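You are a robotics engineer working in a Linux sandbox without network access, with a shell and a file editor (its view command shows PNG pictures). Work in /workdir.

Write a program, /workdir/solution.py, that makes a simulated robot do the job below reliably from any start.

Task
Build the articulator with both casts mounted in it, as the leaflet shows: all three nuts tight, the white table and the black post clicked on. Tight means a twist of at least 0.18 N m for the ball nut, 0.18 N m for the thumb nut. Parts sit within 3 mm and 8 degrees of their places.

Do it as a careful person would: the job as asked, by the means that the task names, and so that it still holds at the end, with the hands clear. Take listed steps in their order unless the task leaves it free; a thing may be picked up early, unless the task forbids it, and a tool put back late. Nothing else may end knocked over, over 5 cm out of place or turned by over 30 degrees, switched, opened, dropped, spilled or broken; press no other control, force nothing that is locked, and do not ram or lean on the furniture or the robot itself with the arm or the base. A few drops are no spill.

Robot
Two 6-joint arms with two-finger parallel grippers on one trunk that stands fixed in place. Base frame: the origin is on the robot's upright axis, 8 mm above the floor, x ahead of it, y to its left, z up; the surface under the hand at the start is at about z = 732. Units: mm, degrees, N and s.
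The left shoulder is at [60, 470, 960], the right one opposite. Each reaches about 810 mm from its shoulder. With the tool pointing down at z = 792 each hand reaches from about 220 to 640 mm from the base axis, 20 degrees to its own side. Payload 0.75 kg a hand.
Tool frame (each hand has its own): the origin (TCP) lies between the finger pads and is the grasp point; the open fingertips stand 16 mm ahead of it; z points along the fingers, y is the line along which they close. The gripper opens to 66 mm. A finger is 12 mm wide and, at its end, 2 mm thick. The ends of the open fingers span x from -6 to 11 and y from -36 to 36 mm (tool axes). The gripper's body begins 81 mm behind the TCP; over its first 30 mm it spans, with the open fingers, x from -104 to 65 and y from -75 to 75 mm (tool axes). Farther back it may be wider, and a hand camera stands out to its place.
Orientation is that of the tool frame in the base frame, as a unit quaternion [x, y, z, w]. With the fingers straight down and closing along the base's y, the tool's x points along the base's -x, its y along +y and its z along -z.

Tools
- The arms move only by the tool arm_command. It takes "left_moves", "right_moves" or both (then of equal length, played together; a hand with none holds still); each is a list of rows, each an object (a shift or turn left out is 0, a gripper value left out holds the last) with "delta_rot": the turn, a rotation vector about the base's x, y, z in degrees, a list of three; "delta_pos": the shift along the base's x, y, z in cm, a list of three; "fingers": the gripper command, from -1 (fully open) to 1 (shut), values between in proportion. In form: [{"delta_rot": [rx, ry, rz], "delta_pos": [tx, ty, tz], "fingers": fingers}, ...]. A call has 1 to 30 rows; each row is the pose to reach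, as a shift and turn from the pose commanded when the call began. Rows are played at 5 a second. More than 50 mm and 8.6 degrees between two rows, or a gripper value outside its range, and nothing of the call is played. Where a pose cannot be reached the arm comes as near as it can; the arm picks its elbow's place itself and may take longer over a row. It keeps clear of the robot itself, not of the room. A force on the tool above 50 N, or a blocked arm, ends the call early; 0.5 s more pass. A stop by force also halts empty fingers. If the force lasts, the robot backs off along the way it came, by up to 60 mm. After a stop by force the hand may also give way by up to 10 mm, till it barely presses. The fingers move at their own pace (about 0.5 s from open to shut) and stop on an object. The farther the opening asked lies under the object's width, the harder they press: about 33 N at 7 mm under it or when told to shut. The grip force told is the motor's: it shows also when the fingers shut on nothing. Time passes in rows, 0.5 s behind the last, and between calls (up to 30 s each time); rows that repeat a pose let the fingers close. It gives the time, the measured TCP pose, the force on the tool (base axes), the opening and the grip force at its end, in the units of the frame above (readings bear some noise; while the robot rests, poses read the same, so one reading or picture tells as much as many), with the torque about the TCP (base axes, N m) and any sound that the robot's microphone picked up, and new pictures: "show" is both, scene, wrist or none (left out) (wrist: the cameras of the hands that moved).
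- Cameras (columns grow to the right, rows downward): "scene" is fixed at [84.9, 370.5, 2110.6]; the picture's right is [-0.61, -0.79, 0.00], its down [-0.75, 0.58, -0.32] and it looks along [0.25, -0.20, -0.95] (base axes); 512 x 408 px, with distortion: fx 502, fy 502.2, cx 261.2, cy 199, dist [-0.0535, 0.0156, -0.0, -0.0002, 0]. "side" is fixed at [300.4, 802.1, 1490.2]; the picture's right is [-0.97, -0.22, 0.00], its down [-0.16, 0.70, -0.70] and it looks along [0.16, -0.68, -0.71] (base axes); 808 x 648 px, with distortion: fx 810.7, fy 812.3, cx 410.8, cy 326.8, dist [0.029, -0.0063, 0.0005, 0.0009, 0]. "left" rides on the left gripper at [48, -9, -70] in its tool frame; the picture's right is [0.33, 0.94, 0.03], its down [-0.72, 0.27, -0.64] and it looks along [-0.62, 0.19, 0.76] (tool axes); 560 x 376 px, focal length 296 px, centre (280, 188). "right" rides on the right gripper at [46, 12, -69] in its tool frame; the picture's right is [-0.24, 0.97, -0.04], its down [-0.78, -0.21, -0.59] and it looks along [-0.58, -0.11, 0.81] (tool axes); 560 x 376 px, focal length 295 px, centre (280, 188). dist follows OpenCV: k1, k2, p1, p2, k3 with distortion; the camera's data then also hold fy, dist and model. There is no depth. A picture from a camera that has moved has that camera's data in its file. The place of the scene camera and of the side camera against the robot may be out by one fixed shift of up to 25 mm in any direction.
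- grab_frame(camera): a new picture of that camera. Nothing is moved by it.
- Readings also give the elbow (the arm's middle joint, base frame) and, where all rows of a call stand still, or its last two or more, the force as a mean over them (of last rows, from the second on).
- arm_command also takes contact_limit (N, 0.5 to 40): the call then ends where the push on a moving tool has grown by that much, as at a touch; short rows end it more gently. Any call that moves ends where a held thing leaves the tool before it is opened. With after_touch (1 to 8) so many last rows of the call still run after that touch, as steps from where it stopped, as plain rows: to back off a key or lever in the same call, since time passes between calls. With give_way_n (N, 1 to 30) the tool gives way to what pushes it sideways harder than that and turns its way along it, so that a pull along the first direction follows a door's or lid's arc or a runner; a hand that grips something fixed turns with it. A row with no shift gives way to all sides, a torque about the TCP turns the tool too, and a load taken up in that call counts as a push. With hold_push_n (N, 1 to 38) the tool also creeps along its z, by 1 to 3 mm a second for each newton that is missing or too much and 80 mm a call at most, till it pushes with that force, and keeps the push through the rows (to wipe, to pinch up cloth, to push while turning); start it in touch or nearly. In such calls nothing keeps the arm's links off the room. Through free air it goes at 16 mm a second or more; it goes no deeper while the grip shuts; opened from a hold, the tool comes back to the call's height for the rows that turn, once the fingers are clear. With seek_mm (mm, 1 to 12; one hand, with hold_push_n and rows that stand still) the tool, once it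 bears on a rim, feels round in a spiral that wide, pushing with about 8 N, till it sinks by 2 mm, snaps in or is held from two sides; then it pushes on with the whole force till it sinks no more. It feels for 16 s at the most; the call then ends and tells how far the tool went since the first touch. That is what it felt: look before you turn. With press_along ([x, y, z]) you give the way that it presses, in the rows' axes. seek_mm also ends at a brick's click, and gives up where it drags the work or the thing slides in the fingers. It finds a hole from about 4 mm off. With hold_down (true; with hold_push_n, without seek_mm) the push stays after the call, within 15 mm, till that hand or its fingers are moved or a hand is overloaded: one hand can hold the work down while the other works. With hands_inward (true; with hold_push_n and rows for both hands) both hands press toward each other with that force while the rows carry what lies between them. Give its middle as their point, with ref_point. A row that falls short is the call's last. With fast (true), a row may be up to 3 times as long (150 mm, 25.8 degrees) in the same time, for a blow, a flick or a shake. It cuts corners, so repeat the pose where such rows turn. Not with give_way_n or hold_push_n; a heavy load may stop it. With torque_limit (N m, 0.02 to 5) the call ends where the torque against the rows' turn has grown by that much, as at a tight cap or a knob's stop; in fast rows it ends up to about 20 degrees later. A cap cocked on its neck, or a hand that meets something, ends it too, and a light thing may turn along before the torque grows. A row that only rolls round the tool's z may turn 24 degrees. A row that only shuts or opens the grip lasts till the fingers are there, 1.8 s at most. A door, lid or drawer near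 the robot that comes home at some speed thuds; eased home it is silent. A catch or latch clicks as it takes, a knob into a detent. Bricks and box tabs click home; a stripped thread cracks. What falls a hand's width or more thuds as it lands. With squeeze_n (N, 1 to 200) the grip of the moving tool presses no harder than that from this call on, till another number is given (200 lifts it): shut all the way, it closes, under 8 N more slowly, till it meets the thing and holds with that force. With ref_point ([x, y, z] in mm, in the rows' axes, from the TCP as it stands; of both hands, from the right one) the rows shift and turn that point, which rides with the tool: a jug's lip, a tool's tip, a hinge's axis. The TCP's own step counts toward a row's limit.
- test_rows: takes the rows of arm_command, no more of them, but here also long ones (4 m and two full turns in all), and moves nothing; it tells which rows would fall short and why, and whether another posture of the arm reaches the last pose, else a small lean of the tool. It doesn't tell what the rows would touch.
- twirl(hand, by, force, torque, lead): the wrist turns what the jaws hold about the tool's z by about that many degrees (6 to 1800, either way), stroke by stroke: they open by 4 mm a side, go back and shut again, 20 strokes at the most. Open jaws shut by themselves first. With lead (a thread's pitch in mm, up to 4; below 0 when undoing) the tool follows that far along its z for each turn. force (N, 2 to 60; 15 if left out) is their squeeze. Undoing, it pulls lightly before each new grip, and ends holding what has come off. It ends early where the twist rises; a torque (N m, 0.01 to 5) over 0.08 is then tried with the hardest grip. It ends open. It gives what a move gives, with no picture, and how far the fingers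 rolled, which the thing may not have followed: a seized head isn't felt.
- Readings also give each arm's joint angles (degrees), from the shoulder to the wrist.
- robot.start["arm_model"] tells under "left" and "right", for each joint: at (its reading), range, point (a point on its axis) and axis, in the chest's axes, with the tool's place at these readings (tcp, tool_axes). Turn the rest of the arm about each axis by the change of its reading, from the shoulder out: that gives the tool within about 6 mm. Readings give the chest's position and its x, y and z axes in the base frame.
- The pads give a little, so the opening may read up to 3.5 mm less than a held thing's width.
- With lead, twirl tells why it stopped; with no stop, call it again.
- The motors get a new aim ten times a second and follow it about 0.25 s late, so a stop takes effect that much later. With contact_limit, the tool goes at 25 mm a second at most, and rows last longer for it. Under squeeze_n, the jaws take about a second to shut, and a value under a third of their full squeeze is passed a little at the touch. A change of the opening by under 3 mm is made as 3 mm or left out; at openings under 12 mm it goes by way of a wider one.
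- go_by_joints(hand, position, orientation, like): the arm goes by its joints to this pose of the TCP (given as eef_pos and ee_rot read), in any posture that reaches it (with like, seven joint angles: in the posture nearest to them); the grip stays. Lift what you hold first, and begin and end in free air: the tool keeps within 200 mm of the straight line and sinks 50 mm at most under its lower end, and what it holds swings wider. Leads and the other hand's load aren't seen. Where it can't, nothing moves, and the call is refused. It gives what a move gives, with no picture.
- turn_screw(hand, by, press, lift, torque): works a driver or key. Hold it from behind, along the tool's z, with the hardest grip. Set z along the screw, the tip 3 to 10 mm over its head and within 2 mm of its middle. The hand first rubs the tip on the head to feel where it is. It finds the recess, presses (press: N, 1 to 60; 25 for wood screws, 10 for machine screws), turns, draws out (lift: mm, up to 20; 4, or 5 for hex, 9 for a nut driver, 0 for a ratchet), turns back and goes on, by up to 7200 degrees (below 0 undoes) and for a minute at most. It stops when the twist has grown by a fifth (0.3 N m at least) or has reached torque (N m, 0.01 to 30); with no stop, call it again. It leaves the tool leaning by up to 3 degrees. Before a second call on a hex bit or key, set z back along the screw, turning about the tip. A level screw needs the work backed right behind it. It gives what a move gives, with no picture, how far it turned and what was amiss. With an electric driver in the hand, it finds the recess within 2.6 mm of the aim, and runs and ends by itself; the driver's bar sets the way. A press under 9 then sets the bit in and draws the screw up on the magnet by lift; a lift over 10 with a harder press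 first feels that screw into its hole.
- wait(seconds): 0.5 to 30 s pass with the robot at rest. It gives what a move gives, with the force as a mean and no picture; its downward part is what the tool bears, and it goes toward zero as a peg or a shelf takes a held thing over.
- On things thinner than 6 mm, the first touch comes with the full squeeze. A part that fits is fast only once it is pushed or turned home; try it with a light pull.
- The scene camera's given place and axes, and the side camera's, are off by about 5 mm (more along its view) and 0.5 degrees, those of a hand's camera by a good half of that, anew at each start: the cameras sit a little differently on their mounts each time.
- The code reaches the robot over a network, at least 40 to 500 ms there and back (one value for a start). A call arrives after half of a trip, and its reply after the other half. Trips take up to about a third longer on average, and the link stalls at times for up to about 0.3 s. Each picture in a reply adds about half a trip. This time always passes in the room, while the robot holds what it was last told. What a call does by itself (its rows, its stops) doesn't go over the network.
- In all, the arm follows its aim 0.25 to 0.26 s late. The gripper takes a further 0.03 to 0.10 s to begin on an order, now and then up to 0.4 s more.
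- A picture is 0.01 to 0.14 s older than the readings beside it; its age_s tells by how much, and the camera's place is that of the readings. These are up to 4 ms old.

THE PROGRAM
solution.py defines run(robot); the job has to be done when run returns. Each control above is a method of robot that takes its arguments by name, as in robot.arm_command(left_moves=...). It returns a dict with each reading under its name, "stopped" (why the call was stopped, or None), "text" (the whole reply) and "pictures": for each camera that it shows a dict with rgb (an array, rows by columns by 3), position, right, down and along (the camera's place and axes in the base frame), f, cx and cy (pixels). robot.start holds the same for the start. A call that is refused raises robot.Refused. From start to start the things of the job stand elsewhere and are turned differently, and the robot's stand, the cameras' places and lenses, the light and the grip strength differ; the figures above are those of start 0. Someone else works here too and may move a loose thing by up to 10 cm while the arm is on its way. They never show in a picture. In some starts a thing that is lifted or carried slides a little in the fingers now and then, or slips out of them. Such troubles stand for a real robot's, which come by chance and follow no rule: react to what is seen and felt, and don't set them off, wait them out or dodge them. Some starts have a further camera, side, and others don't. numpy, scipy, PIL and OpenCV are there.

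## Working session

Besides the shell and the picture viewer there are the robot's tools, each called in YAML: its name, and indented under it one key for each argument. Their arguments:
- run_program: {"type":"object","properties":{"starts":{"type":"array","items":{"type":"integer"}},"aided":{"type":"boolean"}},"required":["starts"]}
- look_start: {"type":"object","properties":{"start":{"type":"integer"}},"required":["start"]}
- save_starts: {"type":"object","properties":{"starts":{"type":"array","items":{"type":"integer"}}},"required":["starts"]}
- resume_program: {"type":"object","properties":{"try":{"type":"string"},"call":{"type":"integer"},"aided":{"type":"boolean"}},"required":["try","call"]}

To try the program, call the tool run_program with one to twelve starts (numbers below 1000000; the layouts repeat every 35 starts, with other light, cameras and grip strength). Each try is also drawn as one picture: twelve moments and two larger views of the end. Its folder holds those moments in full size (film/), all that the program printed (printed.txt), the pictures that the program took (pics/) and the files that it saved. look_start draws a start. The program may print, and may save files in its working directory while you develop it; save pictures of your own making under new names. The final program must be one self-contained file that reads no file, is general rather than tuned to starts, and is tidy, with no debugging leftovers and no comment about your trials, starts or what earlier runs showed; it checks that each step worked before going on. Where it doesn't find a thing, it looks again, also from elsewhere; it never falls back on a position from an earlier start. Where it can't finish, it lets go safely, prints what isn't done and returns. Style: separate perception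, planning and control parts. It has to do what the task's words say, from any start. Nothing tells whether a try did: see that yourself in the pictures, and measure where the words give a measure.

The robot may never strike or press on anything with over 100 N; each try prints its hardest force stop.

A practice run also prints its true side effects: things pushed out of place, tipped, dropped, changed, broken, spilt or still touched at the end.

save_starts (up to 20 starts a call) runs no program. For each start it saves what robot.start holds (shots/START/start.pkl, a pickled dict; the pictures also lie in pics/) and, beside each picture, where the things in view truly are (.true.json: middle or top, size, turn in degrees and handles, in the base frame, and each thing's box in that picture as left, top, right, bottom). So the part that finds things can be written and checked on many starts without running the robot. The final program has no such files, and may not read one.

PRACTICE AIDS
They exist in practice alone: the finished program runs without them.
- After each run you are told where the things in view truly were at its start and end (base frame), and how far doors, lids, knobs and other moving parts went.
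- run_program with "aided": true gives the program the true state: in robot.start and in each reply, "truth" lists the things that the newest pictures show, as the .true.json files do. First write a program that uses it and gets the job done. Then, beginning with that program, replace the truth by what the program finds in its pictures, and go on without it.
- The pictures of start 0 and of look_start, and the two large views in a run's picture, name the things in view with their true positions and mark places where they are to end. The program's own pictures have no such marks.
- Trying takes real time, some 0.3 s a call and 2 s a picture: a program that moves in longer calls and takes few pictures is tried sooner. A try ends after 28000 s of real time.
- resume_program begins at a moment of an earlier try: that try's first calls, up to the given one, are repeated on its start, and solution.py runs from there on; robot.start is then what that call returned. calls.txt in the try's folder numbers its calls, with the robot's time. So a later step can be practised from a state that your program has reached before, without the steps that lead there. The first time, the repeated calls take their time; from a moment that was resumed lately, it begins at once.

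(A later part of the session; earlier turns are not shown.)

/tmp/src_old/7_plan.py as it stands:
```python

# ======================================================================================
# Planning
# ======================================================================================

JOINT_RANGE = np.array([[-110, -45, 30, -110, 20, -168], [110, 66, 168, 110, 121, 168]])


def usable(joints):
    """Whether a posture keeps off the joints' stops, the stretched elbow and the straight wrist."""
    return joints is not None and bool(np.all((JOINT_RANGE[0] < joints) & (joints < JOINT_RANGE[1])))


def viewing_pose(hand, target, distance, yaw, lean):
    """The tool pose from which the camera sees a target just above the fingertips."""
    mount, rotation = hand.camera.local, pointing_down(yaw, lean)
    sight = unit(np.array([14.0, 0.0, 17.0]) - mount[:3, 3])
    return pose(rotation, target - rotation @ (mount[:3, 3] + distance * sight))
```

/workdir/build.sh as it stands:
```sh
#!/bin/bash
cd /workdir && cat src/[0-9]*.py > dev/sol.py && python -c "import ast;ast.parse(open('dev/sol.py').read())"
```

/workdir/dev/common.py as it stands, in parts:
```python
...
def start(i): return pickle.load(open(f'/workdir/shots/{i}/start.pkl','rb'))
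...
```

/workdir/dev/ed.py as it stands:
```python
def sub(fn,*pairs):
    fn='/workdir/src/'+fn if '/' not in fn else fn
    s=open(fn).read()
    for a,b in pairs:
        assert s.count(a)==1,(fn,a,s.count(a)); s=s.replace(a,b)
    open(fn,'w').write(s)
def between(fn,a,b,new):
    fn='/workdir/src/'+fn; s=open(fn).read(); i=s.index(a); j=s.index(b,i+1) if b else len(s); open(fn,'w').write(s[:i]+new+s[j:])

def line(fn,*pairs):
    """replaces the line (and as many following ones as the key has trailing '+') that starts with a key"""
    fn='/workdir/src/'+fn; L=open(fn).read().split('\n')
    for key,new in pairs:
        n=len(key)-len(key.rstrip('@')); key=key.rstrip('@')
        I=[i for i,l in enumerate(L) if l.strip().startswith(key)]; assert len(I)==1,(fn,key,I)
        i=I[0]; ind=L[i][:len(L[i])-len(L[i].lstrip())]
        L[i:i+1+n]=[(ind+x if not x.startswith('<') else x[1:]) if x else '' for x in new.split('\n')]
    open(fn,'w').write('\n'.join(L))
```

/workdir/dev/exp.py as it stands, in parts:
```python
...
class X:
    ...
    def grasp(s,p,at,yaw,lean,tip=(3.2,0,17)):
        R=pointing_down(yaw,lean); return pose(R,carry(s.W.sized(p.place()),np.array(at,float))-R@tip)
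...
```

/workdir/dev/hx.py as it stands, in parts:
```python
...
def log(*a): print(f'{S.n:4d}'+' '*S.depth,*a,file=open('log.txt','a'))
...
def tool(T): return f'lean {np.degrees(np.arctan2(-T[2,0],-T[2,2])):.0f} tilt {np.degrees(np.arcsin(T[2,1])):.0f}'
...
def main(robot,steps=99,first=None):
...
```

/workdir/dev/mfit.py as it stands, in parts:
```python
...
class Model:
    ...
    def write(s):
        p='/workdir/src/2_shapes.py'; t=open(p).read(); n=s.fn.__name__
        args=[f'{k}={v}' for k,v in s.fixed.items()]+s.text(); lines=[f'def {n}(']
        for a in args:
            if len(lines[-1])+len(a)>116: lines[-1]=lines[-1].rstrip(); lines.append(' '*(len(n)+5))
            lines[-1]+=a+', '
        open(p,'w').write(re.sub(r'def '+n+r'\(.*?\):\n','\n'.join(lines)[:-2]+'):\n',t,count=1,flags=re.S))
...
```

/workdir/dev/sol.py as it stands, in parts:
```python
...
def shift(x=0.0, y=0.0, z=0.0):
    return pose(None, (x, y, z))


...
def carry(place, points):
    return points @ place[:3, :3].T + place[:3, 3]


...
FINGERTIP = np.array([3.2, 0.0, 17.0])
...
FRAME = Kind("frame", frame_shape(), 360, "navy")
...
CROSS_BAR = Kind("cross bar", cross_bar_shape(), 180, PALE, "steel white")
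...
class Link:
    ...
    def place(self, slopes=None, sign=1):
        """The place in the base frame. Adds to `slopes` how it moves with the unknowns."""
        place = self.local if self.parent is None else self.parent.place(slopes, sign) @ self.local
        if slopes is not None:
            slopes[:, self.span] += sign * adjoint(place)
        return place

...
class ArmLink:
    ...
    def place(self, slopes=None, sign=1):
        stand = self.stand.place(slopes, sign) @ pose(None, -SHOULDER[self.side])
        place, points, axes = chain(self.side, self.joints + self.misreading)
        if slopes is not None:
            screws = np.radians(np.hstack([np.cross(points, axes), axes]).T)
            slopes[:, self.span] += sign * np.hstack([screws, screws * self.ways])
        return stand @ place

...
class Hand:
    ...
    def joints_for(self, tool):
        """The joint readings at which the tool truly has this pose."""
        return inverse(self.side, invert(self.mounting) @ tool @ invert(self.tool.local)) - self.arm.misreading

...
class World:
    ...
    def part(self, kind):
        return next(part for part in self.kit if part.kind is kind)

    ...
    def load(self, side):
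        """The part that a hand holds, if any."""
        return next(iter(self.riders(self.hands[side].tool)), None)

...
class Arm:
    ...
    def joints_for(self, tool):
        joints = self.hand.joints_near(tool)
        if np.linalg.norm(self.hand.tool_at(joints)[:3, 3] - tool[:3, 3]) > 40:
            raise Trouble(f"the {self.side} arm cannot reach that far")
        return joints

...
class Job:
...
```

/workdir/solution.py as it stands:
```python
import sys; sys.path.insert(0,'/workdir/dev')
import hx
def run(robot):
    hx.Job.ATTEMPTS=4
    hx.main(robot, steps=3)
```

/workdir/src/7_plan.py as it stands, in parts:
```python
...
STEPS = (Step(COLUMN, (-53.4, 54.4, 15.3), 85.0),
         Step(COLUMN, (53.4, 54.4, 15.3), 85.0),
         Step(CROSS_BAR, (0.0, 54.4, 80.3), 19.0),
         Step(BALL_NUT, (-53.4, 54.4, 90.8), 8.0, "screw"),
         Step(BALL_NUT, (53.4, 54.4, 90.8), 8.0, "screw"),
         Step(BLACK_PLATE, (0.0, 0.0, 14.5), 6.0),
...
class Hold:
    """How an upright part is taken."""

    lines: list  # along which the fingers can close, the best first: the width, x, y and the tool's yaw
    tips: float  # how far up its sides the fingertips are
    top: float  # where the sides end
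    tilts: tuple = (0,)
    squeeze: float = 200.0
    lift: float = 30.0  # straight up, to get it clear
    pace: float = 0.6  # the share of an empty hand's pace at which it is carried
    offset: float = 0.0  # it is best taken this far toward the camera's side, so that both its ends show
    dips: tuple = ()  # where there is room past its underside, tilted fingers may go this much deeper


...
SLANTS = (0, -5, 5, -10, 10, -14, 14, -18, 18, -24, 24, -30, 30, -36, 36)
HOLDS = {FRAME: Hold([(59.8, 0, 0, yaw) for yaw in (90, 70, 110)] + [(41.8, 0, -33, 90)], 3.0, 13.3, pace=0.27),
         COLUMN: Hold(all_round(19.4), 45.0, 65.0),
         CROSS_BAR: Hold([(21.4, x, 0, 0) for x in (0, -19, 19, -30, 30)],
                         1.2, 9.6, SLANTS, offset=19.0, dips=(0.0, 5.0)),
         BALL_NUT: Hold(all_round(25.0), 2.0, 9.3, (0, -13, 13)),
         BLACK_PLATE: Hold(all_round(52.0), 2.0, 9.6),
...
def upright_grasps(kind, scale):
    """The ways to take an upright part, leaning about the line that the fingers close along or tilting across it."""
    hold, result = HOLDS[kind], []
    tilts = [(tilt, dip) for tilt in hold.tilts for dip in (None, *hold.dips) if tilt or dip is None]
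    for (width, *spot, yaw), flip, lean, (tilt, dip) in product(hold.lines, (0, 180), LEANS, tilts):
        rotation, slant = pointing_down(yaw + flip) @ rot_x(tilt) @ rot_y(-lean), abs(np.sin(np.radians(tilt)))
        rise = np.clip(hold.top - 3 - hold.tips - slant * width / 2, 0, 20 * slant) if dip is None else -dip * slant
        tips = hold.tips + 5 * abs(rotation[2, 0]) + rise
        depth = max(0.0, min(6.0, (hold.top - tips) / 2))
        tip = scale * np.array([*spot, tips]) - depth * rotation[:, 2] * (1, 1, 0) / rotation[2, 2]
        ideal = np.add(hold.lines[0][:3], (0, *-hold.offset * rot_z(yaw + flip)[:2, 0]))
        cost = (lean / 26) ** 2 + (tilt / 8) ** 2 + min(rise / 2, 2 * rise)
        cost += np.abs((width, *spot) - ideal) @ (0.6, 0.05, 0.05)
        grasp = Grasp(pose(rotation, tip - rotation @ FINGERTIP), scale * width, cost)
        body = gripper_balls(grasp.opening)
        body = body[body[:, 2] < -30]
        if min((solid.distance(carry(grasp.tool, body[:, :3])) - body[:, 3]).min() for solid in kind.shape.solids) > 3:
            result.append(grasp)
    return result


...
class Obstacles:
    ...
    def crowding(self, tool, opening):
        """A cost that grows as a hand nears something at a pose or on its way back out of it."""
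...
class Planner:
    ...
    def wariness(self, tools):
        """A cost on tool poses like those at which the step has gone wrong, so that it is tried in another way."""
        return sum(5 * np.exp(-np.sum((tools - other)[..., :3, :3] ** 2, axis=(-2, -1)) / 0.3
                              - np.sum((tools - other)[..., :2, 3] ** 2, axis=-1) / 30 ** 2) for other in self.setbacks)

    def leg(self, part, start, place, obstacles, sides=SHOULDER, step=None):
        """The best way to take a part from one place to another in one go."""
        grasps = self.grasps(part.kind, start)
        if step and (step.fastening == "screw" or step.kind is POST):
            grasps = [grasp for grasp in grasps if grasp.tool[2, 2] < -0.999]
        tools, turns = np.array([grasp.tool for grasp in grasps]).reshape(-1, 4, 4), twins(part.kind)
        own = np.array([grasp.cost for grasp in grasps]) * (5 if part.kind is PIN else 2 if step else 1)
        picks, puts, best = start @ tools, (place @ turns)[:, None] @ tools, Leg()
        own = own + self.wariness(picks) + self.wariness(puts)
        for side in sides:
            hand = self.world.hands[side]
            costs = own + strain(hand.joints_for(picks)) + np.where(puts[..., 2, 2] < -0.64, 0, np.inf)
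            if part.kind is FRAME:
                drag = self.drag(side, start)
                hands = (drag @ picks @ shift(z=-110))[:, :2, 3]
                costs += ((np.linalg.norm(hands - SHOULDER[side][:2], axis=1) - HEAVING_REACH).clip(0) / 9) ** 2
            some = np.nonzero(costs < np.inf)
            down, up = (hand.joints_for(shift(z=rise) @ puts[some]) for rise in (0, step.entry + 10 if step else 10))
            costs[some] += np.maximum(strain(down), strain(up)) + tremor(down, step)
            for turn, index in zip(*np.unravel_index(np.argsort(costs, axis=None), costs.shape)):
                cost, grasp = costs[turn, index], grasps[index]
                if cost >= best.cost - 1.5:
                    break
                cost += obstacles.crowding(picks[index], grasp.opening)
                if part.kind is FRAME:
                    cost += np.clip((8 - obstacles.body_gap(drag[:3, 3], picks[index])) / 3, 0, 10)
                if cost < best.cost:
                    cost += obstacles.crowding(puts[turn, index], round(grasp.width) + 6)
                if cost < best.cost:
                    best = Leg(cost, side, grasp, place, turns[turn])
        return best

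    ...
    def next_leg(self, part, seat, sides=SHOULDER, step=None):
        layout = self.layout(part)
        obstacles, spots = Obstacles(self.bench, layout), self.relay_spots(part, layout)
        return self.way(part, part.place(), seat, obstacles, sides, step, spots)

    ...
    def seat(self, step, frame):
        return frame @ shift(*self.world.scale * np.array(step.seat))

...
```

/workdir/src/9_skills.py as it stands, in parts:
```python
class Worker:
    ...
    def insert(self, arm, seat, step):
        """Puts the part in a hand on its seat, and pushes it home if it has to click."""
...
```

run_program:
  starts: [196,161,91,126,165,127]
  aided: true

```text
start 196: the program ran to its end; ended at 489 s after 155 calls; force stops 0; side effects: none; picture: runs/059_start196/film.png
truly, at the start (base frame, mm): articulator frame middle [439.0, -8.0, 781.0], turned 174.0 degrees; column middle [440.0, 351.0, 764.0], turned 107.0 degrees; column middle [328.0, -32.0, 764.0], turned -35.0 degrees; cross bar middle [663.0, 150.0, 751.0], turned 76.0 degrees; black mounting plate middle [457.0, -418.0, 739.0], turned -35.0 degrees; yellow mounted cast middle [498.0, -241.0, 750.0], turned 18.0 degrees; wax bite middle [372.0, -299.0, 752.0], turned 170.0 degrees; blue mounted cast middle [557.0, -143.0, 753.0], turned -148.0 degrees; red mounting plate middle [628.0, -294.0, 745.0], turned -27.0 degrees; upper arm middle [546.0, 175.0, 756.0], turned 170.0 degrees; incisal pin middle [415.0, 109.0, 796.0], turned -95.0 degrees; ball nut middle [358.0, 320.0, 744.0], turned 169.0 degrees; ball nut middle [635.0, 313.0, 744.0], turned 99.0 degrees; pin table middle [492.0, 320.0, 738.0], turned -17.0 degrees; thumb nut middle [412.0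, 271.0, 748.0], turned -116.0 degrees; prop post middle [618.0, -66.0, 738.0], turned 22.0 degrees
truly, at the end (base frame, mm): articulator frame middle [411.0, -4.0, 781.0], turned 169.0 degrees; column middle [348.0, -50.0, 780.0], turned 135.0 degrees; column middle [452.0, -69.0, 780.0], turned -39.0 degrees; cross bar middle [400.0, -60.0, 817.0], turned 169.0 degrees; black mounting plate middle [457.0, -418.0, 739.0], turned -35.0 degrees; yellow mounted cast middle [498.0, -241.0, 750.0], turned 18.0 degrees; wax bite middle [372.0, -299.0, 752.0], turned 170.0 degrees; blue mounted cast middle [557.0, -143.0, 753.0], turned -148.0 degrees; red mounting plate middle [628.0, -294.0, 745.0], turned -27.0 degrees; upper arm middle [546.0, 175.0, 756.0], turned 170.0 degrees; incisal pin middle [415.0, 109.0, 796.0], turned -95.0 degrees; ball nut middle [358.0, 320.0, 744.0], turned 169.0 degrees; ball nut middle [635.0, 313.0, 744.0], turned 99.0 degrees; pin table middle [492.0, 320.0, 738.0], turned -17.0 degrees; thumb nut middle [412.0, 271.0, 748.0], turned -116.0 degrees; prop post middle [618.0, -66.0, 738.0], turned 22.0 degrees
Setback: the cross bar does not sit right.

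start 161: the program ran to its end; ended at 403 s after 129 calls; force stops 0; side effects: none; picture: runs/059_start161/film.png
truly, at the start (base frame, mm): articulator frame middle [439.0, -8.0, 781.0], turned 174.0 degrees; column middle [440.0, 351.0, 764.0], turned 107.0 degrees; column middle [328.0, -32.0, 764.0], turned -35.0 degrees; cross bar middle [663.0, 150.0, 751.0], turned 76.0 degrees; black mounting plate middle [457.0, -418.0, 739.0], turned -35.0 degrees; yellow mounted cast middle [498.0, -241.0, 750.0], turned 18.0 degrees; wax bite middle [372.0, -299.0, 752.0], turned 170.0 degrees; blue mounted cast middle [557.0, -143.0, 753.0], turned -148.0 degrees; red mounting plate middle [628.0, -294.0, 745.0], turned -27.0 degrees; upper arm middle [546.0, 175.0, 756.0], turned 170.0 degrees; incisal pin middle [415.0, 109.0, 796.0], turned -95.0 degrees; ball nut middle [358.0, 320.0, 744.0], turned 169.0 degrees; ball nut middle [635.0, 313.0, 744.0], turned 99.0 degrees; pin table middle [492.0, 320.0, 738.0], turned -17.0 degrees; thumb nut middle [412.0, 271.0, 748.0], turned -116.0 degrees; prop post middle [617.0, -66.0, 738.0], turned 22.0 degrees
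truly, at the end (base frame, mm): articulator frame middle [399.0, -68.0, 781.0], turned 166.0 degrees; column middle [335.0, -110.0, 780.0], turned 141.0 degrees; column middle [437.0, -135.0, 780.0], turned -139.0 degrees; cross bar middle [696.0, 93.0, 736.0], turned 107.0 degrees; black mounting plate middle [457.0, -418.0, 739.0], turned -35.0 degrees; yellow mounted cast middle [498.0, -241.0, 750.0], turned 18.0 degrees; wax bite middle [372.0, -299.0, 752.0], turned 170.0 degrees; blue mounted cast middle [557.0, -143.0, 753.0], turned -148.0 degrees; red mounting plate middle [628.0, -294.0, 745.0], turned -27.0 degrees; upper arm middle [546.0, 175.0, 756.0], turned 170.0 degrees; incisal pin middle [415.0, 109.0, 796.0], turned -95.0 degrees; ball nut middle [358.0, 320.0, 744.0], turned 169.0 degrees; ball nut middle [635.0, 313.0, 744.0], turned 99.0 degrees; pin table middle [492.0, 320.0, 738.0], turned -17.0 degrees; thumb nut middle [412.0, 271.0, 748.0], turned -116.0 degrees; prop post middle [617.0, -66.0, 738.0], turned 22.0 degrees
Setback: the left arm was stopped: stopped in row 5 (left hand): the held thing left the tool; the commanded pose is now the measured one.
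Setback: no hand can bring the cross bar to its place.
Setback: no hand can bring the cross bar to its place.
Setback: no hand can bring the cross bar to its place.
Giving up: too many setbacks in one step. Not done: cross bar, ball nut, ball nut, black plate, white table, yellow cast, wax bite, blue cast, red plate, upper arm, thumb nut, black post, incisal pin.

start 91: the program ran to its end; ended at 361 s after 122 calls; force stops 0; side effects: none; picture: runs/059_start91/film.png
truly, at the start (base frame, mm): articulator frame middle [439.0, -8.0, 781.0], turned 174.0 degrees; column middle [440.0, 351.0, 764.0], turned 107.0 degrees; column middle [328.0, -32.0, 764.0], turned -35.0 degrees; cross bar middle [663.0, 150.0, 751.0], turned 76.0 degrees; black mounting plate middle [457.0, -418.0, 739.0], turned -35.0 degrees; yellow mounted cast middle [498.0, -241.0, 750.0], turned 18.0 degrees; wax bite middle [372.0, -299.0, 752.0], turned 170.0 degrees; blue mounted cast middle [557.0, -143.0, 753.0], turned -148.0 degrees; red mounting plate middle [628.0, -294.0, 745.0], turned -27.0 degrees; upper arm middle [546.0, 175.0, 756.0], turned 170.0 degrees; incisal pin middle [415.0, 109.0, 796.0], turned -95.0 degrees; ball nut middle [358.0, 320.0, 744.0], turned 169.0 degrees; ball nut middle [635.0, 313.0, 744.0], turned 99.0 degrees; pin table middle [492.0, 320.0, 738.0], turned -17.0 degrees; thumb nut middle [412.0, 271.0, 748.0], turned -116.0 degrees; prop post middle [618.0, -66.0, 738.0], turned 22.0 degrees
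truly, at the end (base frame, mm): articulator frame middle [391.0, -118.0, 781.0], turned 179.0 degrees; column middle [338.0, -174.0, 780.0], turned -175.0 degrees; column middle [444.0, -175.0, 780.0], turned 10.0 degrees; cross bar middle [391.0, -174.0, 817.0], turned 179.0 degrees; black mounting plate middle [457.0, -418.0, 739.0], turned -35.0 degrees; yellow mounted cast middle [498.0, -241.0, 750.0], turned 18.0 degrees; wax bite middle [372.0, -299.0, 752.0], turned 170.0 degrees; blue mounted cast middle [557.0, -143.0, 753.0], turned -148.0 degrees; red mounting plate middle [628.0, -294.0, 745.0], turned -27.0 degrees; upper arm middle [546.0, 175.0, 756.0], turned 170.0 degrees; incisal pin middle [415.0, 109.0, 796.0], turned -95.0 degrees; ball nut middle [358.0, 320.0, 744.0], turned 169.0 degrees; ball nut middle [635.0, 313.0, 744.0], turned 99.0 degrees; pin table middle [492.0, 320.0, 738.0], turned -17.0 degrees; thumb nut middle [412.0, 271.0, 748.0], turned -116.0 degrees; prop post middle [618.0, -66.0, 738.0], turned 22.0 degrees

start 126: the program ran to its end; ended at 476 s after 152 calls; force stops 0; side effects: none; picture: runs/059_start126/film.png
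truly, at the start (base frame, mm): articulator frame middle [439.0, -8.0, 781.0], turned 174.0 degrees; column middle [440.0, 351.0, 764.0], turned 107.0 degrees; column middle [328.0, -32.0, 764.0], turned -35.0 degrees; cross bar middle [663.0, 150.0, 751.0], turned 76.0 degrees; black mounting plate middle [457.0, -418.0, 739.0], turned -35.0 degrees; yellow mounted cast middle [498.0, -241.0, 750.0], turned 18.0 degrees; wax bite middle [372.0, -299.0, 752.0], turned 170.0 degrees; blue mounted cast middle [557.0, -143.0, 753.0], turned -148.0 degrees; red mounting plate middle [628.0, -294.0, 745.0], turned -27.0 degrees; upper arm middle [546.0, 175.0, 756.0], turned 170.0 degrees; incisal pin middle [415.0, 109.0, 796.0], turned -95.0 degrees; ball nut middle [358.0, 320.0, 744.0], turned 169.0 degrees; ball nut middle [635.0, 313.0, 744.0], turned 99.0 degrees; pin table middle [492.0, 320.0, 738.0], turned -17.0 degrees; thumb nut middle [412.0, 271.0, 748.0], turned -116.0 degrees; prop post middle [618.0, -66.0, 738.0], turned 22.0 degrees
truly, at the end (base frame, mm): articulator frame middle [359.0, -121.0, 781.0], turned -166.0 degrees; column middle [321.0, -189.0, 780.0], turned -74.0 degrees; column middle [424.0, -163.0, 780.0], turned 51.0 degrees; cross bar middle [372.0, -176.0, 817.0], turned 13.0 degrees; black mounting plate middle [457.0, -418.0, 739.0], turned -35.0 degrees; yellow mounted cast middle [498.0, -241.0, 750.0], turned 18.0 degrees; wax bite middle [372.0, -299.0, 752.0], turned 170.0 degrees; blue mounted cast middle [557.0, -143.0, 753.0], turned -148.0 degrees; red mounting plate middle [628.0, -294.0, 745.0], turned -27.0 degrees; upper arm middle [546.0, 175.0, 756.0], turned 170.0 degrees; incisal pin middle [415.0, 109.0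, 796.0], turned -95.0 degrees; ball nut middle [358.0, 320.0, 744.0], turned 169.0 degrees; ball nut middle [635.0, 313.0, 744.0], turned 99.0 degrees; pin table middle [492.0, 320.0, 738.0], turned -17.0 degrees; thumb nut middle [412.0, 271.0, 748.0], turned -116.0 degrees; prop post middle [618.0, -66.0, 738.0], turned 22.0 degrees
Setback: the cross bar has been moved.

start 165: the program ran to its end; ended at 339 s after 122 calls; force stops 0; side effects: none; picture: runs/059_start165/film.png
truly, at the start (base frame, mm): articulator frame middle [419.0, -143.0, 795.0], turned -106.0 degrees; column middle [289.0, -88.0, 778.0], turned 165.0 degrees; column middle [453.0, 288.0, 778.0], turned -128.0 degrees; cross bar middle [605.0, 40.0, 767.0], turned 53.0 degrees; black mounting plate middle [346.0, -397.0, 754.0], turned 104.0 degrees; yellow mounted cast middle [274.0, -352.0, 764.0], turned 178.0 degrees; wax bite middle [380.0, -305.0, 766.0], turned -143.0 degrees; blue mounted cast middle [551.0, -168.0, 767.0], turned -57.0 degrees; red mounting plate middle [288.0, -236.0, 760.0], turned 22.0 degrees; upper arm middle [517.0, 71.0, 772.0], turned 143.0 degrees; incisal pin middle [384.0, 32.0, 809.0], turned -106.0 degrees; ball nut middle [543.0, 175.0, 759.0], turned 107.0 degrees; ball nut middle [294.0, -130.0, 759.0], turned 77.0 degrees; pin table middle [382.0, 202.0, 762.0], turned 105.0 degrees; thumb nut middle [309.0, -38.0, 753.0], turned 95.0 degrees; prop post middle [593.0, -43.0, 753.0], turned 180.0 degrees
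truly, at the end (base frame, mm): articulator frame middle [392.0, -124.0, 795.0], turned -149.0 degrees; column middle [465.0, -144.0, 793.0], turned -104.0 degrees; column middle [376.0, -198.0, 793.0], turned 143.0 degrees; cross bar middle [421.0, -171.0, 830.0], turned 31.0 degrees; black mounting plate middle [346.0, -397.0, 754.0], turned 104.0 degrees; yellow mounted cast middle [274.0, -352.0, 764.0], turned 178.0 degrees; wax bite middle [380.0, -305.0, 766.0], turned -143.0 degrees; blue mounted cast middle [551.0, -168.0, 767.0], turned -57.0 degrees; red mounting plate middle [288.0, -236.0, 760.0], turned 22.0 degrees; upper arm middle [517.0, 71.0, 772.0], turned 143.0 degrees; incisal pin middle [384.0, 32.0, 809.0], turned -106.0 degrees; ball nut middle [543.0, 175.0, 759.0], turned 107.0 degrees; ball nut middle [294.0, -130.0, 759.0], turned 77.0 degrees; pin table middle [382.0, 202.0, 762.0], turned 105.0 degrees; thumb nut middle [309.0, -38.0, 753.0], turned 95.0 degrees; prop post middle [593.0, -43.0, 753.0], turned 180.0 degrees

start 127: the program ran to its end; ended at 435 s after 145 calls; force stops 0; side effects: none; picture: runs/059_start127/film.png
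truly, at the start (base frame, mm): articulator frame middle [494.0, -5.0, 786.0], turned -20.0 degrees; column middle [321.0, 428.0, 769.0], turned 7.0 degrees; column middle [282.0, 193.0, 779.0], turned 114.0 degrees; cross bar middle [549.0, 277.0, 757.0], turned -83.0 degrees; black mounting plate middle [454.0, -206.0, 744.0], turned -104.0 degrees; yellow mounted cast middle [308.0, 0.0, 755.0], turned -61.0 degrees; wax bite middle [395.0, -370.0, 757.0], turned 82.0 degrees; blue mounted cast middle [589.0, -142.0, 757.0], turned -166.0 degrees; red mounting plate middle [366.0, -199.0, 750.0], turned -94.0 degrees; upper arm middle [441.0, 287.0, 762.0], turned -89.0 degrees; incisal pin middle [319.0, 212.0, 801.0], turned -79.0 degrees; ball nut middle [274.0, 424.0, 749.0], turned -118.0 degrees; ball nut middle [400.0, 147.0, 749.0], turned -52.0 degrees; pin table middle [381.0, 446.0, 743.0], turned 14.0 degrees; thumb nut middle [494.0, 170.0, 743.0], turned 64.0 degrees; prop post middle [579.0, 168.0, 743.0], turned -61.0 degrees
truly, at the end (base frame, mm): articulator frame middle [369.0, 41.0, 786.0], turned 15.0 degrees; column middle [405.0, 109.0, 785.0], turned 66.0 degrees; column middle [303.0, 81.0, 785.0], turned 135.0 degrees; cross bar middle [354.0, 95.0, 822.0], turned -165.0 degrees; black mounting plate middle [454.0, -206.0, 744.0], turned -104.0 degrees; yellow mounted cast middle [307.0, -1.0, 755.0], turned -62.0 degrees; wax bite middle [395.0, -370.0, 757.0], turned 82.0 degrees; blue mounted cast middle [589.0, -142.0, 757.0], turned -166.0 degrees; red mounting plate middle [366.0, -199.0, 750.0], turned -94.0 degrees; upper arm middle [441.0, 287.0, 762.0], turned -89.0 degrees; incisal pin middle [320.0, 211.0, 801.0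], turned -79.0 degrees; ball nut middle [274.0, 424.0, 749.0], turned -118.0 degrees; ball nut middle [400.0, 147.0, 749.0], turned -52.0 degrees; pin table middle [381.0, 446.0, 743.0], turned 14.0 degrees; thumb nut middle [494.0, 170.0, 743.0], turned 64.0 degrees; prop post middle [579.0, 168.0, 743.0], turned -61.0 degrees
```

```bash
cd /workdir; for d in runs/059_*; do echo $d; grep -E "pick .*(cross|frame)|shut (2[01]|5|6)|TROUBLE|ERROR|ASTRAY|lower False" $d/log.txt | sed 's/  */ /g; s/F(.*T[-0-9.]* //' | cut -c1-110; done
```

```text
runs/059_start126
 25 pick right frame lean -8 tilt 0 q [ 48. 61. 50. 6. 64. 143.]
 35 shut 59.8 w57.6 tip(441.3 -7.2 734.4)
 95 pick left cross bar lean 22 tilt 24 q [-21. 66. 41. -24. 49. 100.]
 99 shut 21.4 w22.0 tip(668.7 168.9 750.8)
 112 pick right cross bar lean 0 tilt 0 q [ 41. 58. 55. 1. 68. -47.]
 123 TROUBLE the cross bar has been moved
 128 pick right cross bar lean 22 tilt -1 q [ 38. 63. 49. 20. 56. -57.]
 136 shut 21.4 w20.3 tip(515.3 -37.4 732.6)
runs/059_start127
 55 pick right frame lean 22 tilt 0 q [ 44. 61. 51. 14. 50. -36.]
 66 shut 59.8 w57.7 tip(499.7 -2.1 743.5)
 124 pick left cross bar lean -0 tilt 5 q [ -22. 53. 61. -2. 70. -121.]
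 130 shut 21.4 w20.9 tip(552.9 257.9 753.8)
runs/059_start161
 25 pick right frame lean -8 tilt 0 q [ 48. 61. 50. 6. 64. 143.]
 32 shut 59.8 w57.4 tip(439.5 -8.7 735.4)
 90 pick left cross bar lean 0 tilt -30 q [ -32. 67. 40. 14. 45. -115.]
 98 shut 21.4 w22.1 tip(661.2 132.2 745.9)
 100 TROUBLE the left arm was stopped: stopped in row 5 (left hand): the held thing left the tool; the command
 112 TROUBLE no hand can bring the cross bar to its place
 123 TROUBLE no hand can bring the cross bar to its place
 128 TROUBLE no hand can bring the cross bar to its place
runs/059_start165
 27 pick right frame lean 0 tilt 0 q [41. 41. 86. 3. 51. 56.]
 36 shut 58.6 w56.3 tip(416.1 -151.2 748.0)
 100 pick right cross bar lean 38 tilt -18 q [ 45. 68. 39. -14. 32. -5.]
 105 shut 21.0 w21.3 tip(593.3 16.9 766.4)
runs/059_start196
 27 pick right frame lean -8 tilt 0 q [ 48. 61. 50. 6. 65. 143.]
 38 shut 59.8 w57.5 tip(441.7 -7.2 734.3)
 93 pick left cross bar lean -0 tilt -30 q [ -32. 67. 40. 14. 45. -115.]
 101 shut 21.4 w21.5 tip(660.3 132.7 744.3)
 114 shut 21.4 w0.0 tip(375.4 -93.3 851.0)
 124 TROUBLE the cross bar does not sit right
 134 pick right cross bar lean 8 tilt 1 q [ 46. 43. 87. 10. 55. -112.]
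 144 shut 21.4 w20.2 tip(368.1 -117.8 732.0)
runs/059_start91
 27 pick right frame lean -8 tilt 0 q [ 48. 61. 50. 6. 64. 143.]
 32 shut 59.8 w57.6 tip(440.8 -8.3 734.9)
 88 pick left cross bar lean 22 tilt 24 q [-21. 66. 41. -24. 49. 101.]
 92 shut 21.4 w22.0 tip(668.4 169.9 750.4)
 101 pick right cross bar lean 8 tilt 0 q [ 40. 61. 48. 7. 66. -51.]
 106 shut 21.4 w20.2 tip(498.4 -71.7 731.7)
```

```bash
cd /workdir && cp dev/sol.py solution.py; W=140 ./lg 059_start161 90 101; echo; W=140 ./lg 059_start196 98 124; echo; W=140 ./lg 059_start126 99 123; echo;  W=140 ./lg 059_start127 0 55
```

```text
 90 look frame 0.40 bel (400.6 -68.3 781) y166 t0 | d (-1.6 0.3 0) y166 t0
 90 look column 0.21 bel (335.2 -109.6 779.9) y31 t0.1 | d (-0.2 -0.4 0.1) y141 t0 inframe (52 54.5 16) loc (53.4 54.3 15.4)
 90 DUMP == cross bar t 271.1 real 534
 90 pick left cross bar lean 0 tilt -30 q [ -32. 67. 40. 14. 45. -115.]
 92 look cross bar 0.28 bel (662.2 151.1 751.8) y76 t0.6 | d (0.8 -1.1 -0.8) y76 t0
 93 look cross bar 0.35 bel (662.1 150.9 752) y76 t1 | d (0.9 -0.9 -1) y76 t0
 93 settle (-0.3 1 1.2)
 97 settle (0.4 0 0)
 97 settle (0.4 0 0)
 98 shut 21.4 F(5 -1.7 0.2) T05 w22.1 tip(661.2 132.2 745.9)
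 99 burden 1.8 
 99 look cross bar 0.25 bel (660.5 152.7 775.8) y77 t2.5 | d (0.5 -0.7 -1.8) y77 t4
 99 insert
 99 hover
 100 !! stopped in row 5 (left hand): the held thing left the tool; the commanded pose is now the measured one 
 100 TROUBLE the left arm was stopped: stopped in row 5 (left hand): the held thing left the tool; the commanded pose is now the measured on
 100 recover

 100 settle (-0.3 -0.2 -0.4)
 100 settle (-0.3 -0.2 -0.4)
 101 shut 21.4 F(-1.6 1.1 2.3) T0 w21.5 tip(660.3 132.7 744.3)
 102 burden 1.8 
 102 look cross bar 0.27 bel (659.4 152.3 776.1) y75 t6 | d (-1.4 -1.3 -1.1) y75 t8
 102 insert
 102 hover
 103 look cross bar 0.30 bel (387.9 -119.4 871.2) y-14 t3.4 | d (-1.9 -0.6 -1.2) y-14 t6
 103 look frame 0.62 bel (401.7 -66.9 781.1) y166 t0 | d (-1.7 -0.1 -0.1) y167 t0
 104 look cross bar 0.29 bel (390.1 -121.2 847.2) y-14 t0.6 | d (-2.1 -0.8 -1.2) y-13 t3
 104 look frame 0.50 bel (401.7 -66.8 781.2) y166 t0 | d (-1.7 -0.2 -0.2) y167 t0
 107 settle (-0.4 0.3 -0.9)
 109 look cross bar 0.23 bel (388.3 -122.7 825.7) y-13 t1.2 | d (-1.3 -1.3 -0.7) y-13 t4
 110 lower True (0 -3.6 -1.6) lean 0 tilt -40 F(-2.5 1.3 1.6) T0.1 w8.8 tip(368.2 -126 807.8)
 110 let_go
 114 shut 21.4 F(1.4 -3.4 -4.8) T0.18 w0 tip(375.4 -93.3 851)
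 116 look frame -0.37 bel (401.7 -66.8 781.2) y166 t0 | d (9.3 62.8 -0.2) y170 t0
 116 search
 121 found 0.8991958274996379 bel (412.4 -3.8 781) y170 t0 | d (-1.4 -0.2 0) y170 t0
 122 look cross bar 0.00 bel (402.4 -59.2 817.2) y-10 t0 | d (-53.4 -49.8 -81.2) y-27 t0 inframe (42.8 112.4 0) loc (0 54.4 80.3)
 123 look frame 0.17 bel (412.4 -3.9 781.1) y170 t0 | d (-1.4 -0.1 -0.1) y170 t0
 123 look cross bar 06 bel (402.4 -59.2 817.2) y-10 t0 | d (-53.4 -49.8 -81.2) y-27 t0 inframe (42.8 112.4 0) loc (0 54.4 80.3)
 124 look frame 0.23 bel (412.3 -3.8 781) y170 t0 | d (-1.3 -0.2 0) y170 t0
 124 look cross bar 07 bel (402.4 -59.2 817.2) y-10 t0 | d (-53.4 -49.8 -81.2) y-27 t0 inframe (42.8 112.4 0) loc (0 54.4 80.3)
 124 TROUBLE the cross bar does not sit right
 124 recover
 124 DUMP == cross bar t 379.8 real 611
 124 search

 99 shut 21.4 F(-20.6 7.9 3) T0.15 w22 tip(668.7 168.9 750.8)
 100 burden 0.9 
 100 look cross bar 0.27 bel (662.6 153.5 778.4) y76 t0.6 | d (-0.6 -2.5 -0.4) y76 t1
 100 put_down
 101 look cross bar 0.25 bel (477 -79.5 768.7) y90 t0.4 | d (-1 -2.5 0.3) y90 t1
 102 look cross bar 0.27 bel (479.4 -82.1 751.2) y90 t0.4 | d (-1.4 -1.9 -1.2) y89 t1
 108 settle (-1.1 -0.5 -0.1)
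 109 lower True (0.8 -2.2 2.7) lean 22 tilt 24 F(-8.9 11.7 4.1) T0.05 w22 tip(479 -64.8 738.2)
 109 let_go
 112 look cross bar 0.54 bel (479.4 -81.1 736.6) y90 t0 | d (-1.4 -1.9 -0.6) y90 t0
 112 pick right cross bar lean 0 tilt 0 q [ 41. 58. 55. 1. 68. -47.]
 114 look cross bar 0.32 bel (479.6 -81.9 736.7) y90 t0 | d (-1.6 -1.1 -0.7) y90 t0
 115 look cross bar -0.27 bel (479.6 -81.9 736.7) y90 t0 | d (35.4 60.9 -0.7) y87 t0
 115 search
 119 suspects (513.6 -53.9 6) (519.6 33.1 6) (333.6 -41.9 24)
 123 found 1.13 bel (516.7 -19.1 735.7) y87 t0.7 | d (-1.7 -1.9 0.3) y87 t0
 123 TROUBLE the cross bar has been moved
 123 recover

 0 tour
 22 scale 0.998 bench 735.9 [ 0.5 -0. -0.2 -1.1 1.1 3.6] [ 0.3 0. 0.3 -1.1 -1. 3.8]
 28 found 1.36 bel (581.5 167.2 742.3) y29 t90 | d (-2.5 0.8 0.7) y-61 t91
 28 DUMP == prepare t 127.3 real 292
 28 search
 28 tour
 50 suspects (281 189 68) (282.5 190.5 41.2) (336.5 -532.5 32.8) (287 -264 6) (200 261 14)
 55 found 0.88 bel (283.5 190.5 777.4) y173 t0.1 | d (-1.5 2.5 1.6) y114 t0
 55 pick right frame lean 22 tilt 0 q [ 44. 61. 51. 14. 50. -36.]
```

```bash
cd /workdir/dev && python3 - <<'E'
from ed import *
sub('7_plan.py',
("cost = (lean / 26) ** 2 + (tilt / 8) ** 2 + min(rise / 2, 2 * rise)\n","cost = (lean / 26) ** 2 + (tilt / 8) ** 2 + 3 * max(0, abs(tilt) - ROLLING_TILT) + min(rise / 2, 2 * rise)\n"),
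("HOLDS = {FRAME:","ROLLING_TILT = 24  # fingers that are tilted more than this may roll a flat part over as they squeeze it\nHOLDS = {FRAME:"),
("""        own = own + self.wariness(picks) + self.wariness(puts)
""","""        own = own + self.wariness(picks) + self.wariness(puts)
        fall = shift(z=0 if step else max(HOLDS[part.kind].dips, default=0))  # where a finger meets the bench first
"""),
("obstacles.crowding(puts[turn, index], round","obstacles.crowding(fall @ puts[turn, index], round"))
E
cd .. && ./build.sh && python3 dev/lint.py && cd dev && cat > cb.py <<'E'
import hx,pickle,re,sys
from hx import *
for d in sorted(glob.glob('../runs/059_*')+glob.glob('../runs/050_*')):
    n=[l.split()[0] for l in open(d+'/log.txt') if 'DUMP == cross' in l][0]
    j=pickle.load(open(f'{d}/s{n}.pkl','rb')); P=j.worker.planner; W=j.world; p=W.part(CROSS_BAR); seat=j.seat(STEPS[2])
    t=time.time(); leg,c=P.next_leg(p,seat,step=STEPS[2]); print(d[8:],n,leg.side,tool(p.place()@leg.grasp.tool),round(leg.cost),round(c),carry(leg.grasp.tool,FINGERTIP),leg.place is seat,W.hands[leg.side].joints_for(p.place()@leg.grasp.tool)[1:3],round(time.time()-t))
E
OPENBLAS_NUM_THREADS=1 python3 cb.py
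```

```text
2872 lines; 0 long
050_start164 87 left lean -0 tilt 5 0 0 [18.8 -0.4  0.8] True [61.8 44.4] 0
050_start168 97 left lean -0 tilt -5 -1 -1 [-18.8  -0.4   0.8] True [53.4 59.8] 0
050_start171 89 left lean -0 tilt -5 -1 -1 [-18.2  -0.4   0.7] True [33.4 99.2] 0
050_start174 78 left lean -0 tilt -5 0 0 [-18.8  -0.4   0.8] True [37.8 88.8] 0
050_start175 92 left lean -0 tilt 5 0 0 [-19.    0.4   0.8] True [56.5 55. ] 0
050_start176 88 left lean 15 tilt 18 7 7 [17.2 -1.4  0.9] True [66.6 38.1] 0
050_start179 88 left lean -0 tilt -5 -1 -1 [-18.8  -0.4   0.8] True [42.4 81.4] 0
050_start180 86 left lean 8 tilt 10 0 0 [18.6 -0.8  1. ] True [61.8 43.7] 0
059_start126 95 left lean 15 tilt 24 13 26 [18.1 -1.4  3.4] False [65.8 40.8] 2
059_start127 124 left lean -0 tilt 5 -1 -1 [-19.    0.4   0.8] True [53.2 61.3] 0
059_start161 90 left lean 22 tilt 24 13 27 [17.8 -1.3  4. ] False [66.2 41.6] 1
059_start165 100 right lean 38 tilt -18 13 13 [-15.7  -1.1   2.5] True [67.9 39. ] 0
059_start196 93 left lean 15 tilt 24 13 27 [18.1 -1.4  3.4] False [65.4 41.5] 1
059_start91 88 left lean 15 tilt 24 13 26 [18.1 -1.4  3.4] False [65.8 40.9] 2
```

```bash
cd /workdir/dev && python3 - <<'E'
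from ed import *
sub('7_plan.py',
("    dips: tuple = ()  # where there is room past its underside, tilted fingers may go this much deeper\n",
 "    dip: float = 0.0  # where there is room past its underside, tilted fingers had better go up to this much deeper\n"),
("dips=(0.0, 5.0))","dip=5.0)"),
("""    tilts = [(tilt, dip) for tilt in hold.tilts for dip in (None, *hold.dips) if tilt or dip is None]
""","""    tilts = [(tilt, dip) for tilt in hold.tilts for dip in sorted({0, hold.dip * bool(tilt)})]
"""),
("rise = np.clip(hold.top - 3 - hold.tips - slant * width / 2, 0, 20 * slant) if dip is None else -dip * slant",
 "rise = -dip * slant if dip else np.clip(hold.top - 3 - hold.tips - slant * width / 2, 0, 20 * slant)"),
(" + min(rise / 2, 2 * rise)\n"," + max(rise, 0) / 2\n"),
("cost += np.abs((width, *spot) - ideal) @ (0.6, 0.05, 0.05)","cost += 5 * (hold.dip - dip) * slant + np.abs((width, *spot) - ideal) @ (0.6, 0.05, 0.05)"),
("shift(z=0 if step else max(HOLDS[part.kind].dips, default=0))  # where a finger meets the bench first","shift(z=0 if step else 1.5 * HOLDS[part.kind].dip)  # a finger may meet the bench before the part does"))
E
cd .. && ./build.sh && python3 dev/lint.py && cd dev && OPENBLAS_NUM_THREADS=1 python3 cb.py
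```

```text
2872 lines; 0 long
050_start164 87 left lean 8 tilt -0 1 1 [18.3  0.   1.9] True [59.7 48.6] 0
050_start168 97 left lean -0 tilt 0 0 0 [-18.8   0.    1.2] True [57.6 51.1] 0
050_start171 89 left lean -0 tilt 0 0 0 [-18.2   0.    1.2] True [35.5 94.7] 0
050_start174 78 left lean -0 tilt -0 0 0 [-18.8   0.    1.2] True [40.6 83.1] 0
050_start175 92 left lean -0 tilt 0 1 1 [-19.    0.    1.2] True [52.  63.7] 0
050_start176 88 left lean 15 tilt 18 14 14 [17.2 -1.4  0.9] True [66.6 38.1] 0
050_start179 88 left lean -0 tilt 0 0 0 [-18.8   0.    1.2] True [45.1 75.7] 0
050_start180 86 left lean 8 tilt 10 4 4 [18.6 -0.8  1. ] True [61.8 43.7] 0
059_start126 95 left lean 15 tilt 24 15 28 [17.6 -2.1  0.3] False [66.4 40.2] 2
059_start127 124 left lean -0 tilt 0 0 0 [-19.    0.    1.2] True [49.6 68.1] 0
059_start161 90 left lean 22 tilt 24 15 29 [17.1 -1.9  0.9] False [66.8 40.9] 1
059_start165 100 right lean 45 tilt -10 17 17 [-15.7  -0.5   3.7] True [63.9 49.2] 1
059_start196 93 left lean 22 tilt 24 15 28 [17.1 -1.9  0.9] False [66.6 41.2] 1
059_start91 88 left lean 15 tilt 24 16 28 [17.6 -2.1  0.3] False [66.5 40.2] 2
```

```bash
cd /workdir && cat > solution.py <<'E'
import sys,glob; sys.path.insert(0,'/workdir/dev')
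import hx
def run(robot):
    t=robot.start['time_s']
    C=[(abs(float(l.split(' t ')[1].split()[0])-t),f"{fn[:-7]}s{l.split()[0]}.pkl") for fn in glob.glob('/workdir/runs/059_*/log.txt') for l in open(fn) if 'DUMP == cross' in l]
    open('/workdir/dev/resume.txt','w').write(min(C)[1]); print(min(C))
    hx.Job.ATTEMPTS=4
    hx.main(robot, steps=3)
E
grep -h "DUMP == cross" runs/059_*/log.txt
```

```text
  95 DUMP == cross bar t 312.0 real 539
 128 DUMP == cross bar t 424.2 real 614
 124 DUMP == cross bar t 394.6 real 546
  90 DUMP == cross bar t 271.1 real 534
 105 DUMP == cross bar t 300.3 real 553
 117 DUMP == cross bar t 351.9 real 591
 128 DUMP == cross bar t 394.8 real 623
 100 DUMP == cross bar t 283.9 real 477
  93 DUMP == cross bar t 290.6 real 548
 124 DUMP == cross bar t 379.8 real 611
  88 DUMP == cross bar t 284.3 real 533
```

resume_program:
  try: "059_start161"
  call: 90
  aided: true

```text
start 161: the program ran to its end; ended at 420 s after 44 calls; force stops 0; side effects: none; picture: runs/060_start161/film.png
truly, at the start (base frame, mm): articulator frame middle [439.0, -8.0, 781.0], turned 174.0 degrees; column middle [440.0, 351.0, 764.0], turned 107.0 degrees; column middle [328.0, -32.0, 764.0], turned -35.0 degrees; cross bar middle [663.0, 150.0, 751.0], turned 76.0 degrees; black mounting plate middle [457.0, -418.0, 739.0], turned -35.0 degrees; yellow mounted cast middle [498.0, -241.0, 750.0], turned 18.0 degrees; wax bite middle [372.0, -299.0, 752.0], turned 170.0 degrees; blue mounted cast middle [557.0, -143.0, 753.0], turned -148.0 degrees; red mounting plate middle [628.0, -294.0, 745.0], turned -27.0 degrees; upper arm middle [546.0, 175.0, 756.0], turned 170.0 degrees; incisal pin middle [415.0, 109.0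, 796.0], turned -95.0 degrees; ball nut middle [358.0, 320.0, 744.0], turned 169.0 degrees; ball nut middle [635.0, 313.0, 744.0], turned 99.0 degrees; pin table middle [492.0, 320.0, 738.0], turned -17.0 degrees; thumb nut middle [412.0, 271.0, 748.0], turned -116.0 degrees; prop post middle [617.0, -66.0, 738.0], turned 22.0 degrees
truly, at the end (base frame, mm): articulator frame middle [399.0, -68.0, 781.0], turned 166.0 degrees; column middle [335.0, -110.0, 780.0], turned 141.0 degrees; column middle [437.0, -135.0, 780.0], turned -139.0 degrees; cross bar middle [711.0, 184.0, 736.0], turned 112.0 degrees; black mounting plate middle [457.0, -418.0, 739.0], turned -35.0 degrees; yellow mounted cast middle [498.0, -241.0, 750.0], turned 18.0 degrees; wax bite middle [372.0, -299.0, 752.0], turned 170.0 degrees; blue mounted cast middle [557.0, -143.0, 753.0], turned -148.0 degrees; red mounting plate middle [628.0, -294.0, 745.0], turned -27.0 degrees; upper arm middle [546.0, 175.0, 756.0], turned 170.0 degrees; incisal pin middle [415.0, 109.0, 796.0], turned -95.0 degrees; ball nut middle [358.0, 320.0, 744.0], turned 169.0 degrees; ball nut middle [635.0, 313.0, 744.0], turned 99.0 degrees; pin table middle [492.0, 320.0, 738.0], turned -17.0 degrees; thumb nut middle [412.0, 271.0, 748.0], turned -116.0 degrees; prop post middle [617.0, -66.0, 738.0], turned 22.0 degrees
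(0.0, '/workdir/runs/059_start161/s90.pkl')
Setback: the left arm was stopped: stopped in row 5 (left hand): the held thing left the tool; the commanded pose is now the measured one.
Setback: the fingers did not close on the cross bar.
Setback: no hand can bring the cross bar to its place.
Setback: no hand can bring the cross bar to its place.
Giving up: too many setbacks in one step. Not done: cross bar, ball nut, ball nut, black plate, white table, yellow cast, wax bite, blue cast, red plate, upper arm, thumb nut, black post, incisal pin.
```

resume_program:
  try: "059_start196"
  call: 93
  aided: true

```text
start 196: the program ran to its end; ended at 378 s after 41 calls; force stops 0; side effects: none; picture: runs/061_start196/film.png
truly, at the start (base frame, mm): articulator frame middle [439.0, -8.0, 781.0], turned 174.0 degrees; column middle [440.0, 351.0, 764.0], turned 107.0 degrees; column middle [328.0, -32.0, 764.0], turned -35.0 degrees; cross bar middle [663.0, 150.0, 751.0], turned 76.0 degrees; black mounting plate middle [457.0, -418.0, 739.0], turned -35.0 degrees; yellow mounted cast middle [498.0, -241.0, 750.0], turned 18.0 degrees; wax bite middle [372.0, -299.0, 752.0], turned 170.0 degrees; blue mounted cast middle [557.0, -143.0, 753.0], turned -148.0 degrees; red mounting plate middle [628.0, -294.0, 745.0], turned -27.0 degrees; upper arm middle [546.0, 175.0, 756.0], turned 170.0 degrees; incisal pin middle [415.0, 109.0, 796.0], turned -95.0 degrees; ball nut middle [358.0, 320.0, 744.0], turned 169.0 degrees; ball nut middle [635.0, 313.0, 744.0], turned 99.0 degrees; pin table middle [492.0, 320.0, 738.0], turned -17.0 degrees; thumb nut middle [412.0, 271.0, 748.0], turned -116.0 degrees; prop post middle [618.0, -66.0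, 738.0], turned 22.0 degrees
truly, at the end (base frame, mm): articulator frame middle [400.0, -67.0, 781.0], turned 167.0 degrees; column middle [334.0, -110.0, 780.0], turned 126.0 degrees; column middle [438.0, -134.0, 780.0], turned -48.0 degrees; cross bar middle [387.0, -122.0, 817.0], turned 166.0 degrees; black mounting plate middle [457.0, -418.0, 739.0], turned -35.0 degrees; yellow mounted cast middle [498.0, -241.0, 750.0], turned 18.0 degrees; wax bite middle [372.0, -299.0, 752.0], turned 170.0 degrees; blue mounted cast middle [557.0, -143.0, 753.0], turned -148.0 degrees; red mounting plate middle [628.0, -294.0, 745.0], turned -27.0 degrees; upper arm middle [546.0, 175.0, 756.0], turned 170.0 degrees; incisal pin middle [415.0, 109.0, 796.0], turned -95.0 degrees; ball nut middle [358.0, 320.0, 744.0], turned 169.0 degrees; ball nut middle [635.0, 313.0, 744.0], turned 99.0 degrees; pin table middle [492.0, 320.0, 738.0], turned -17.0 degrees; thumb nut middle [412.0, 271.0, 748.0], turned -116.0 degrees; prop post middle [618.0, -66.0, 738.0], turned 22.0 degrees
(0.0, '/workdir/runs/059_start196/s93.pkl')
```

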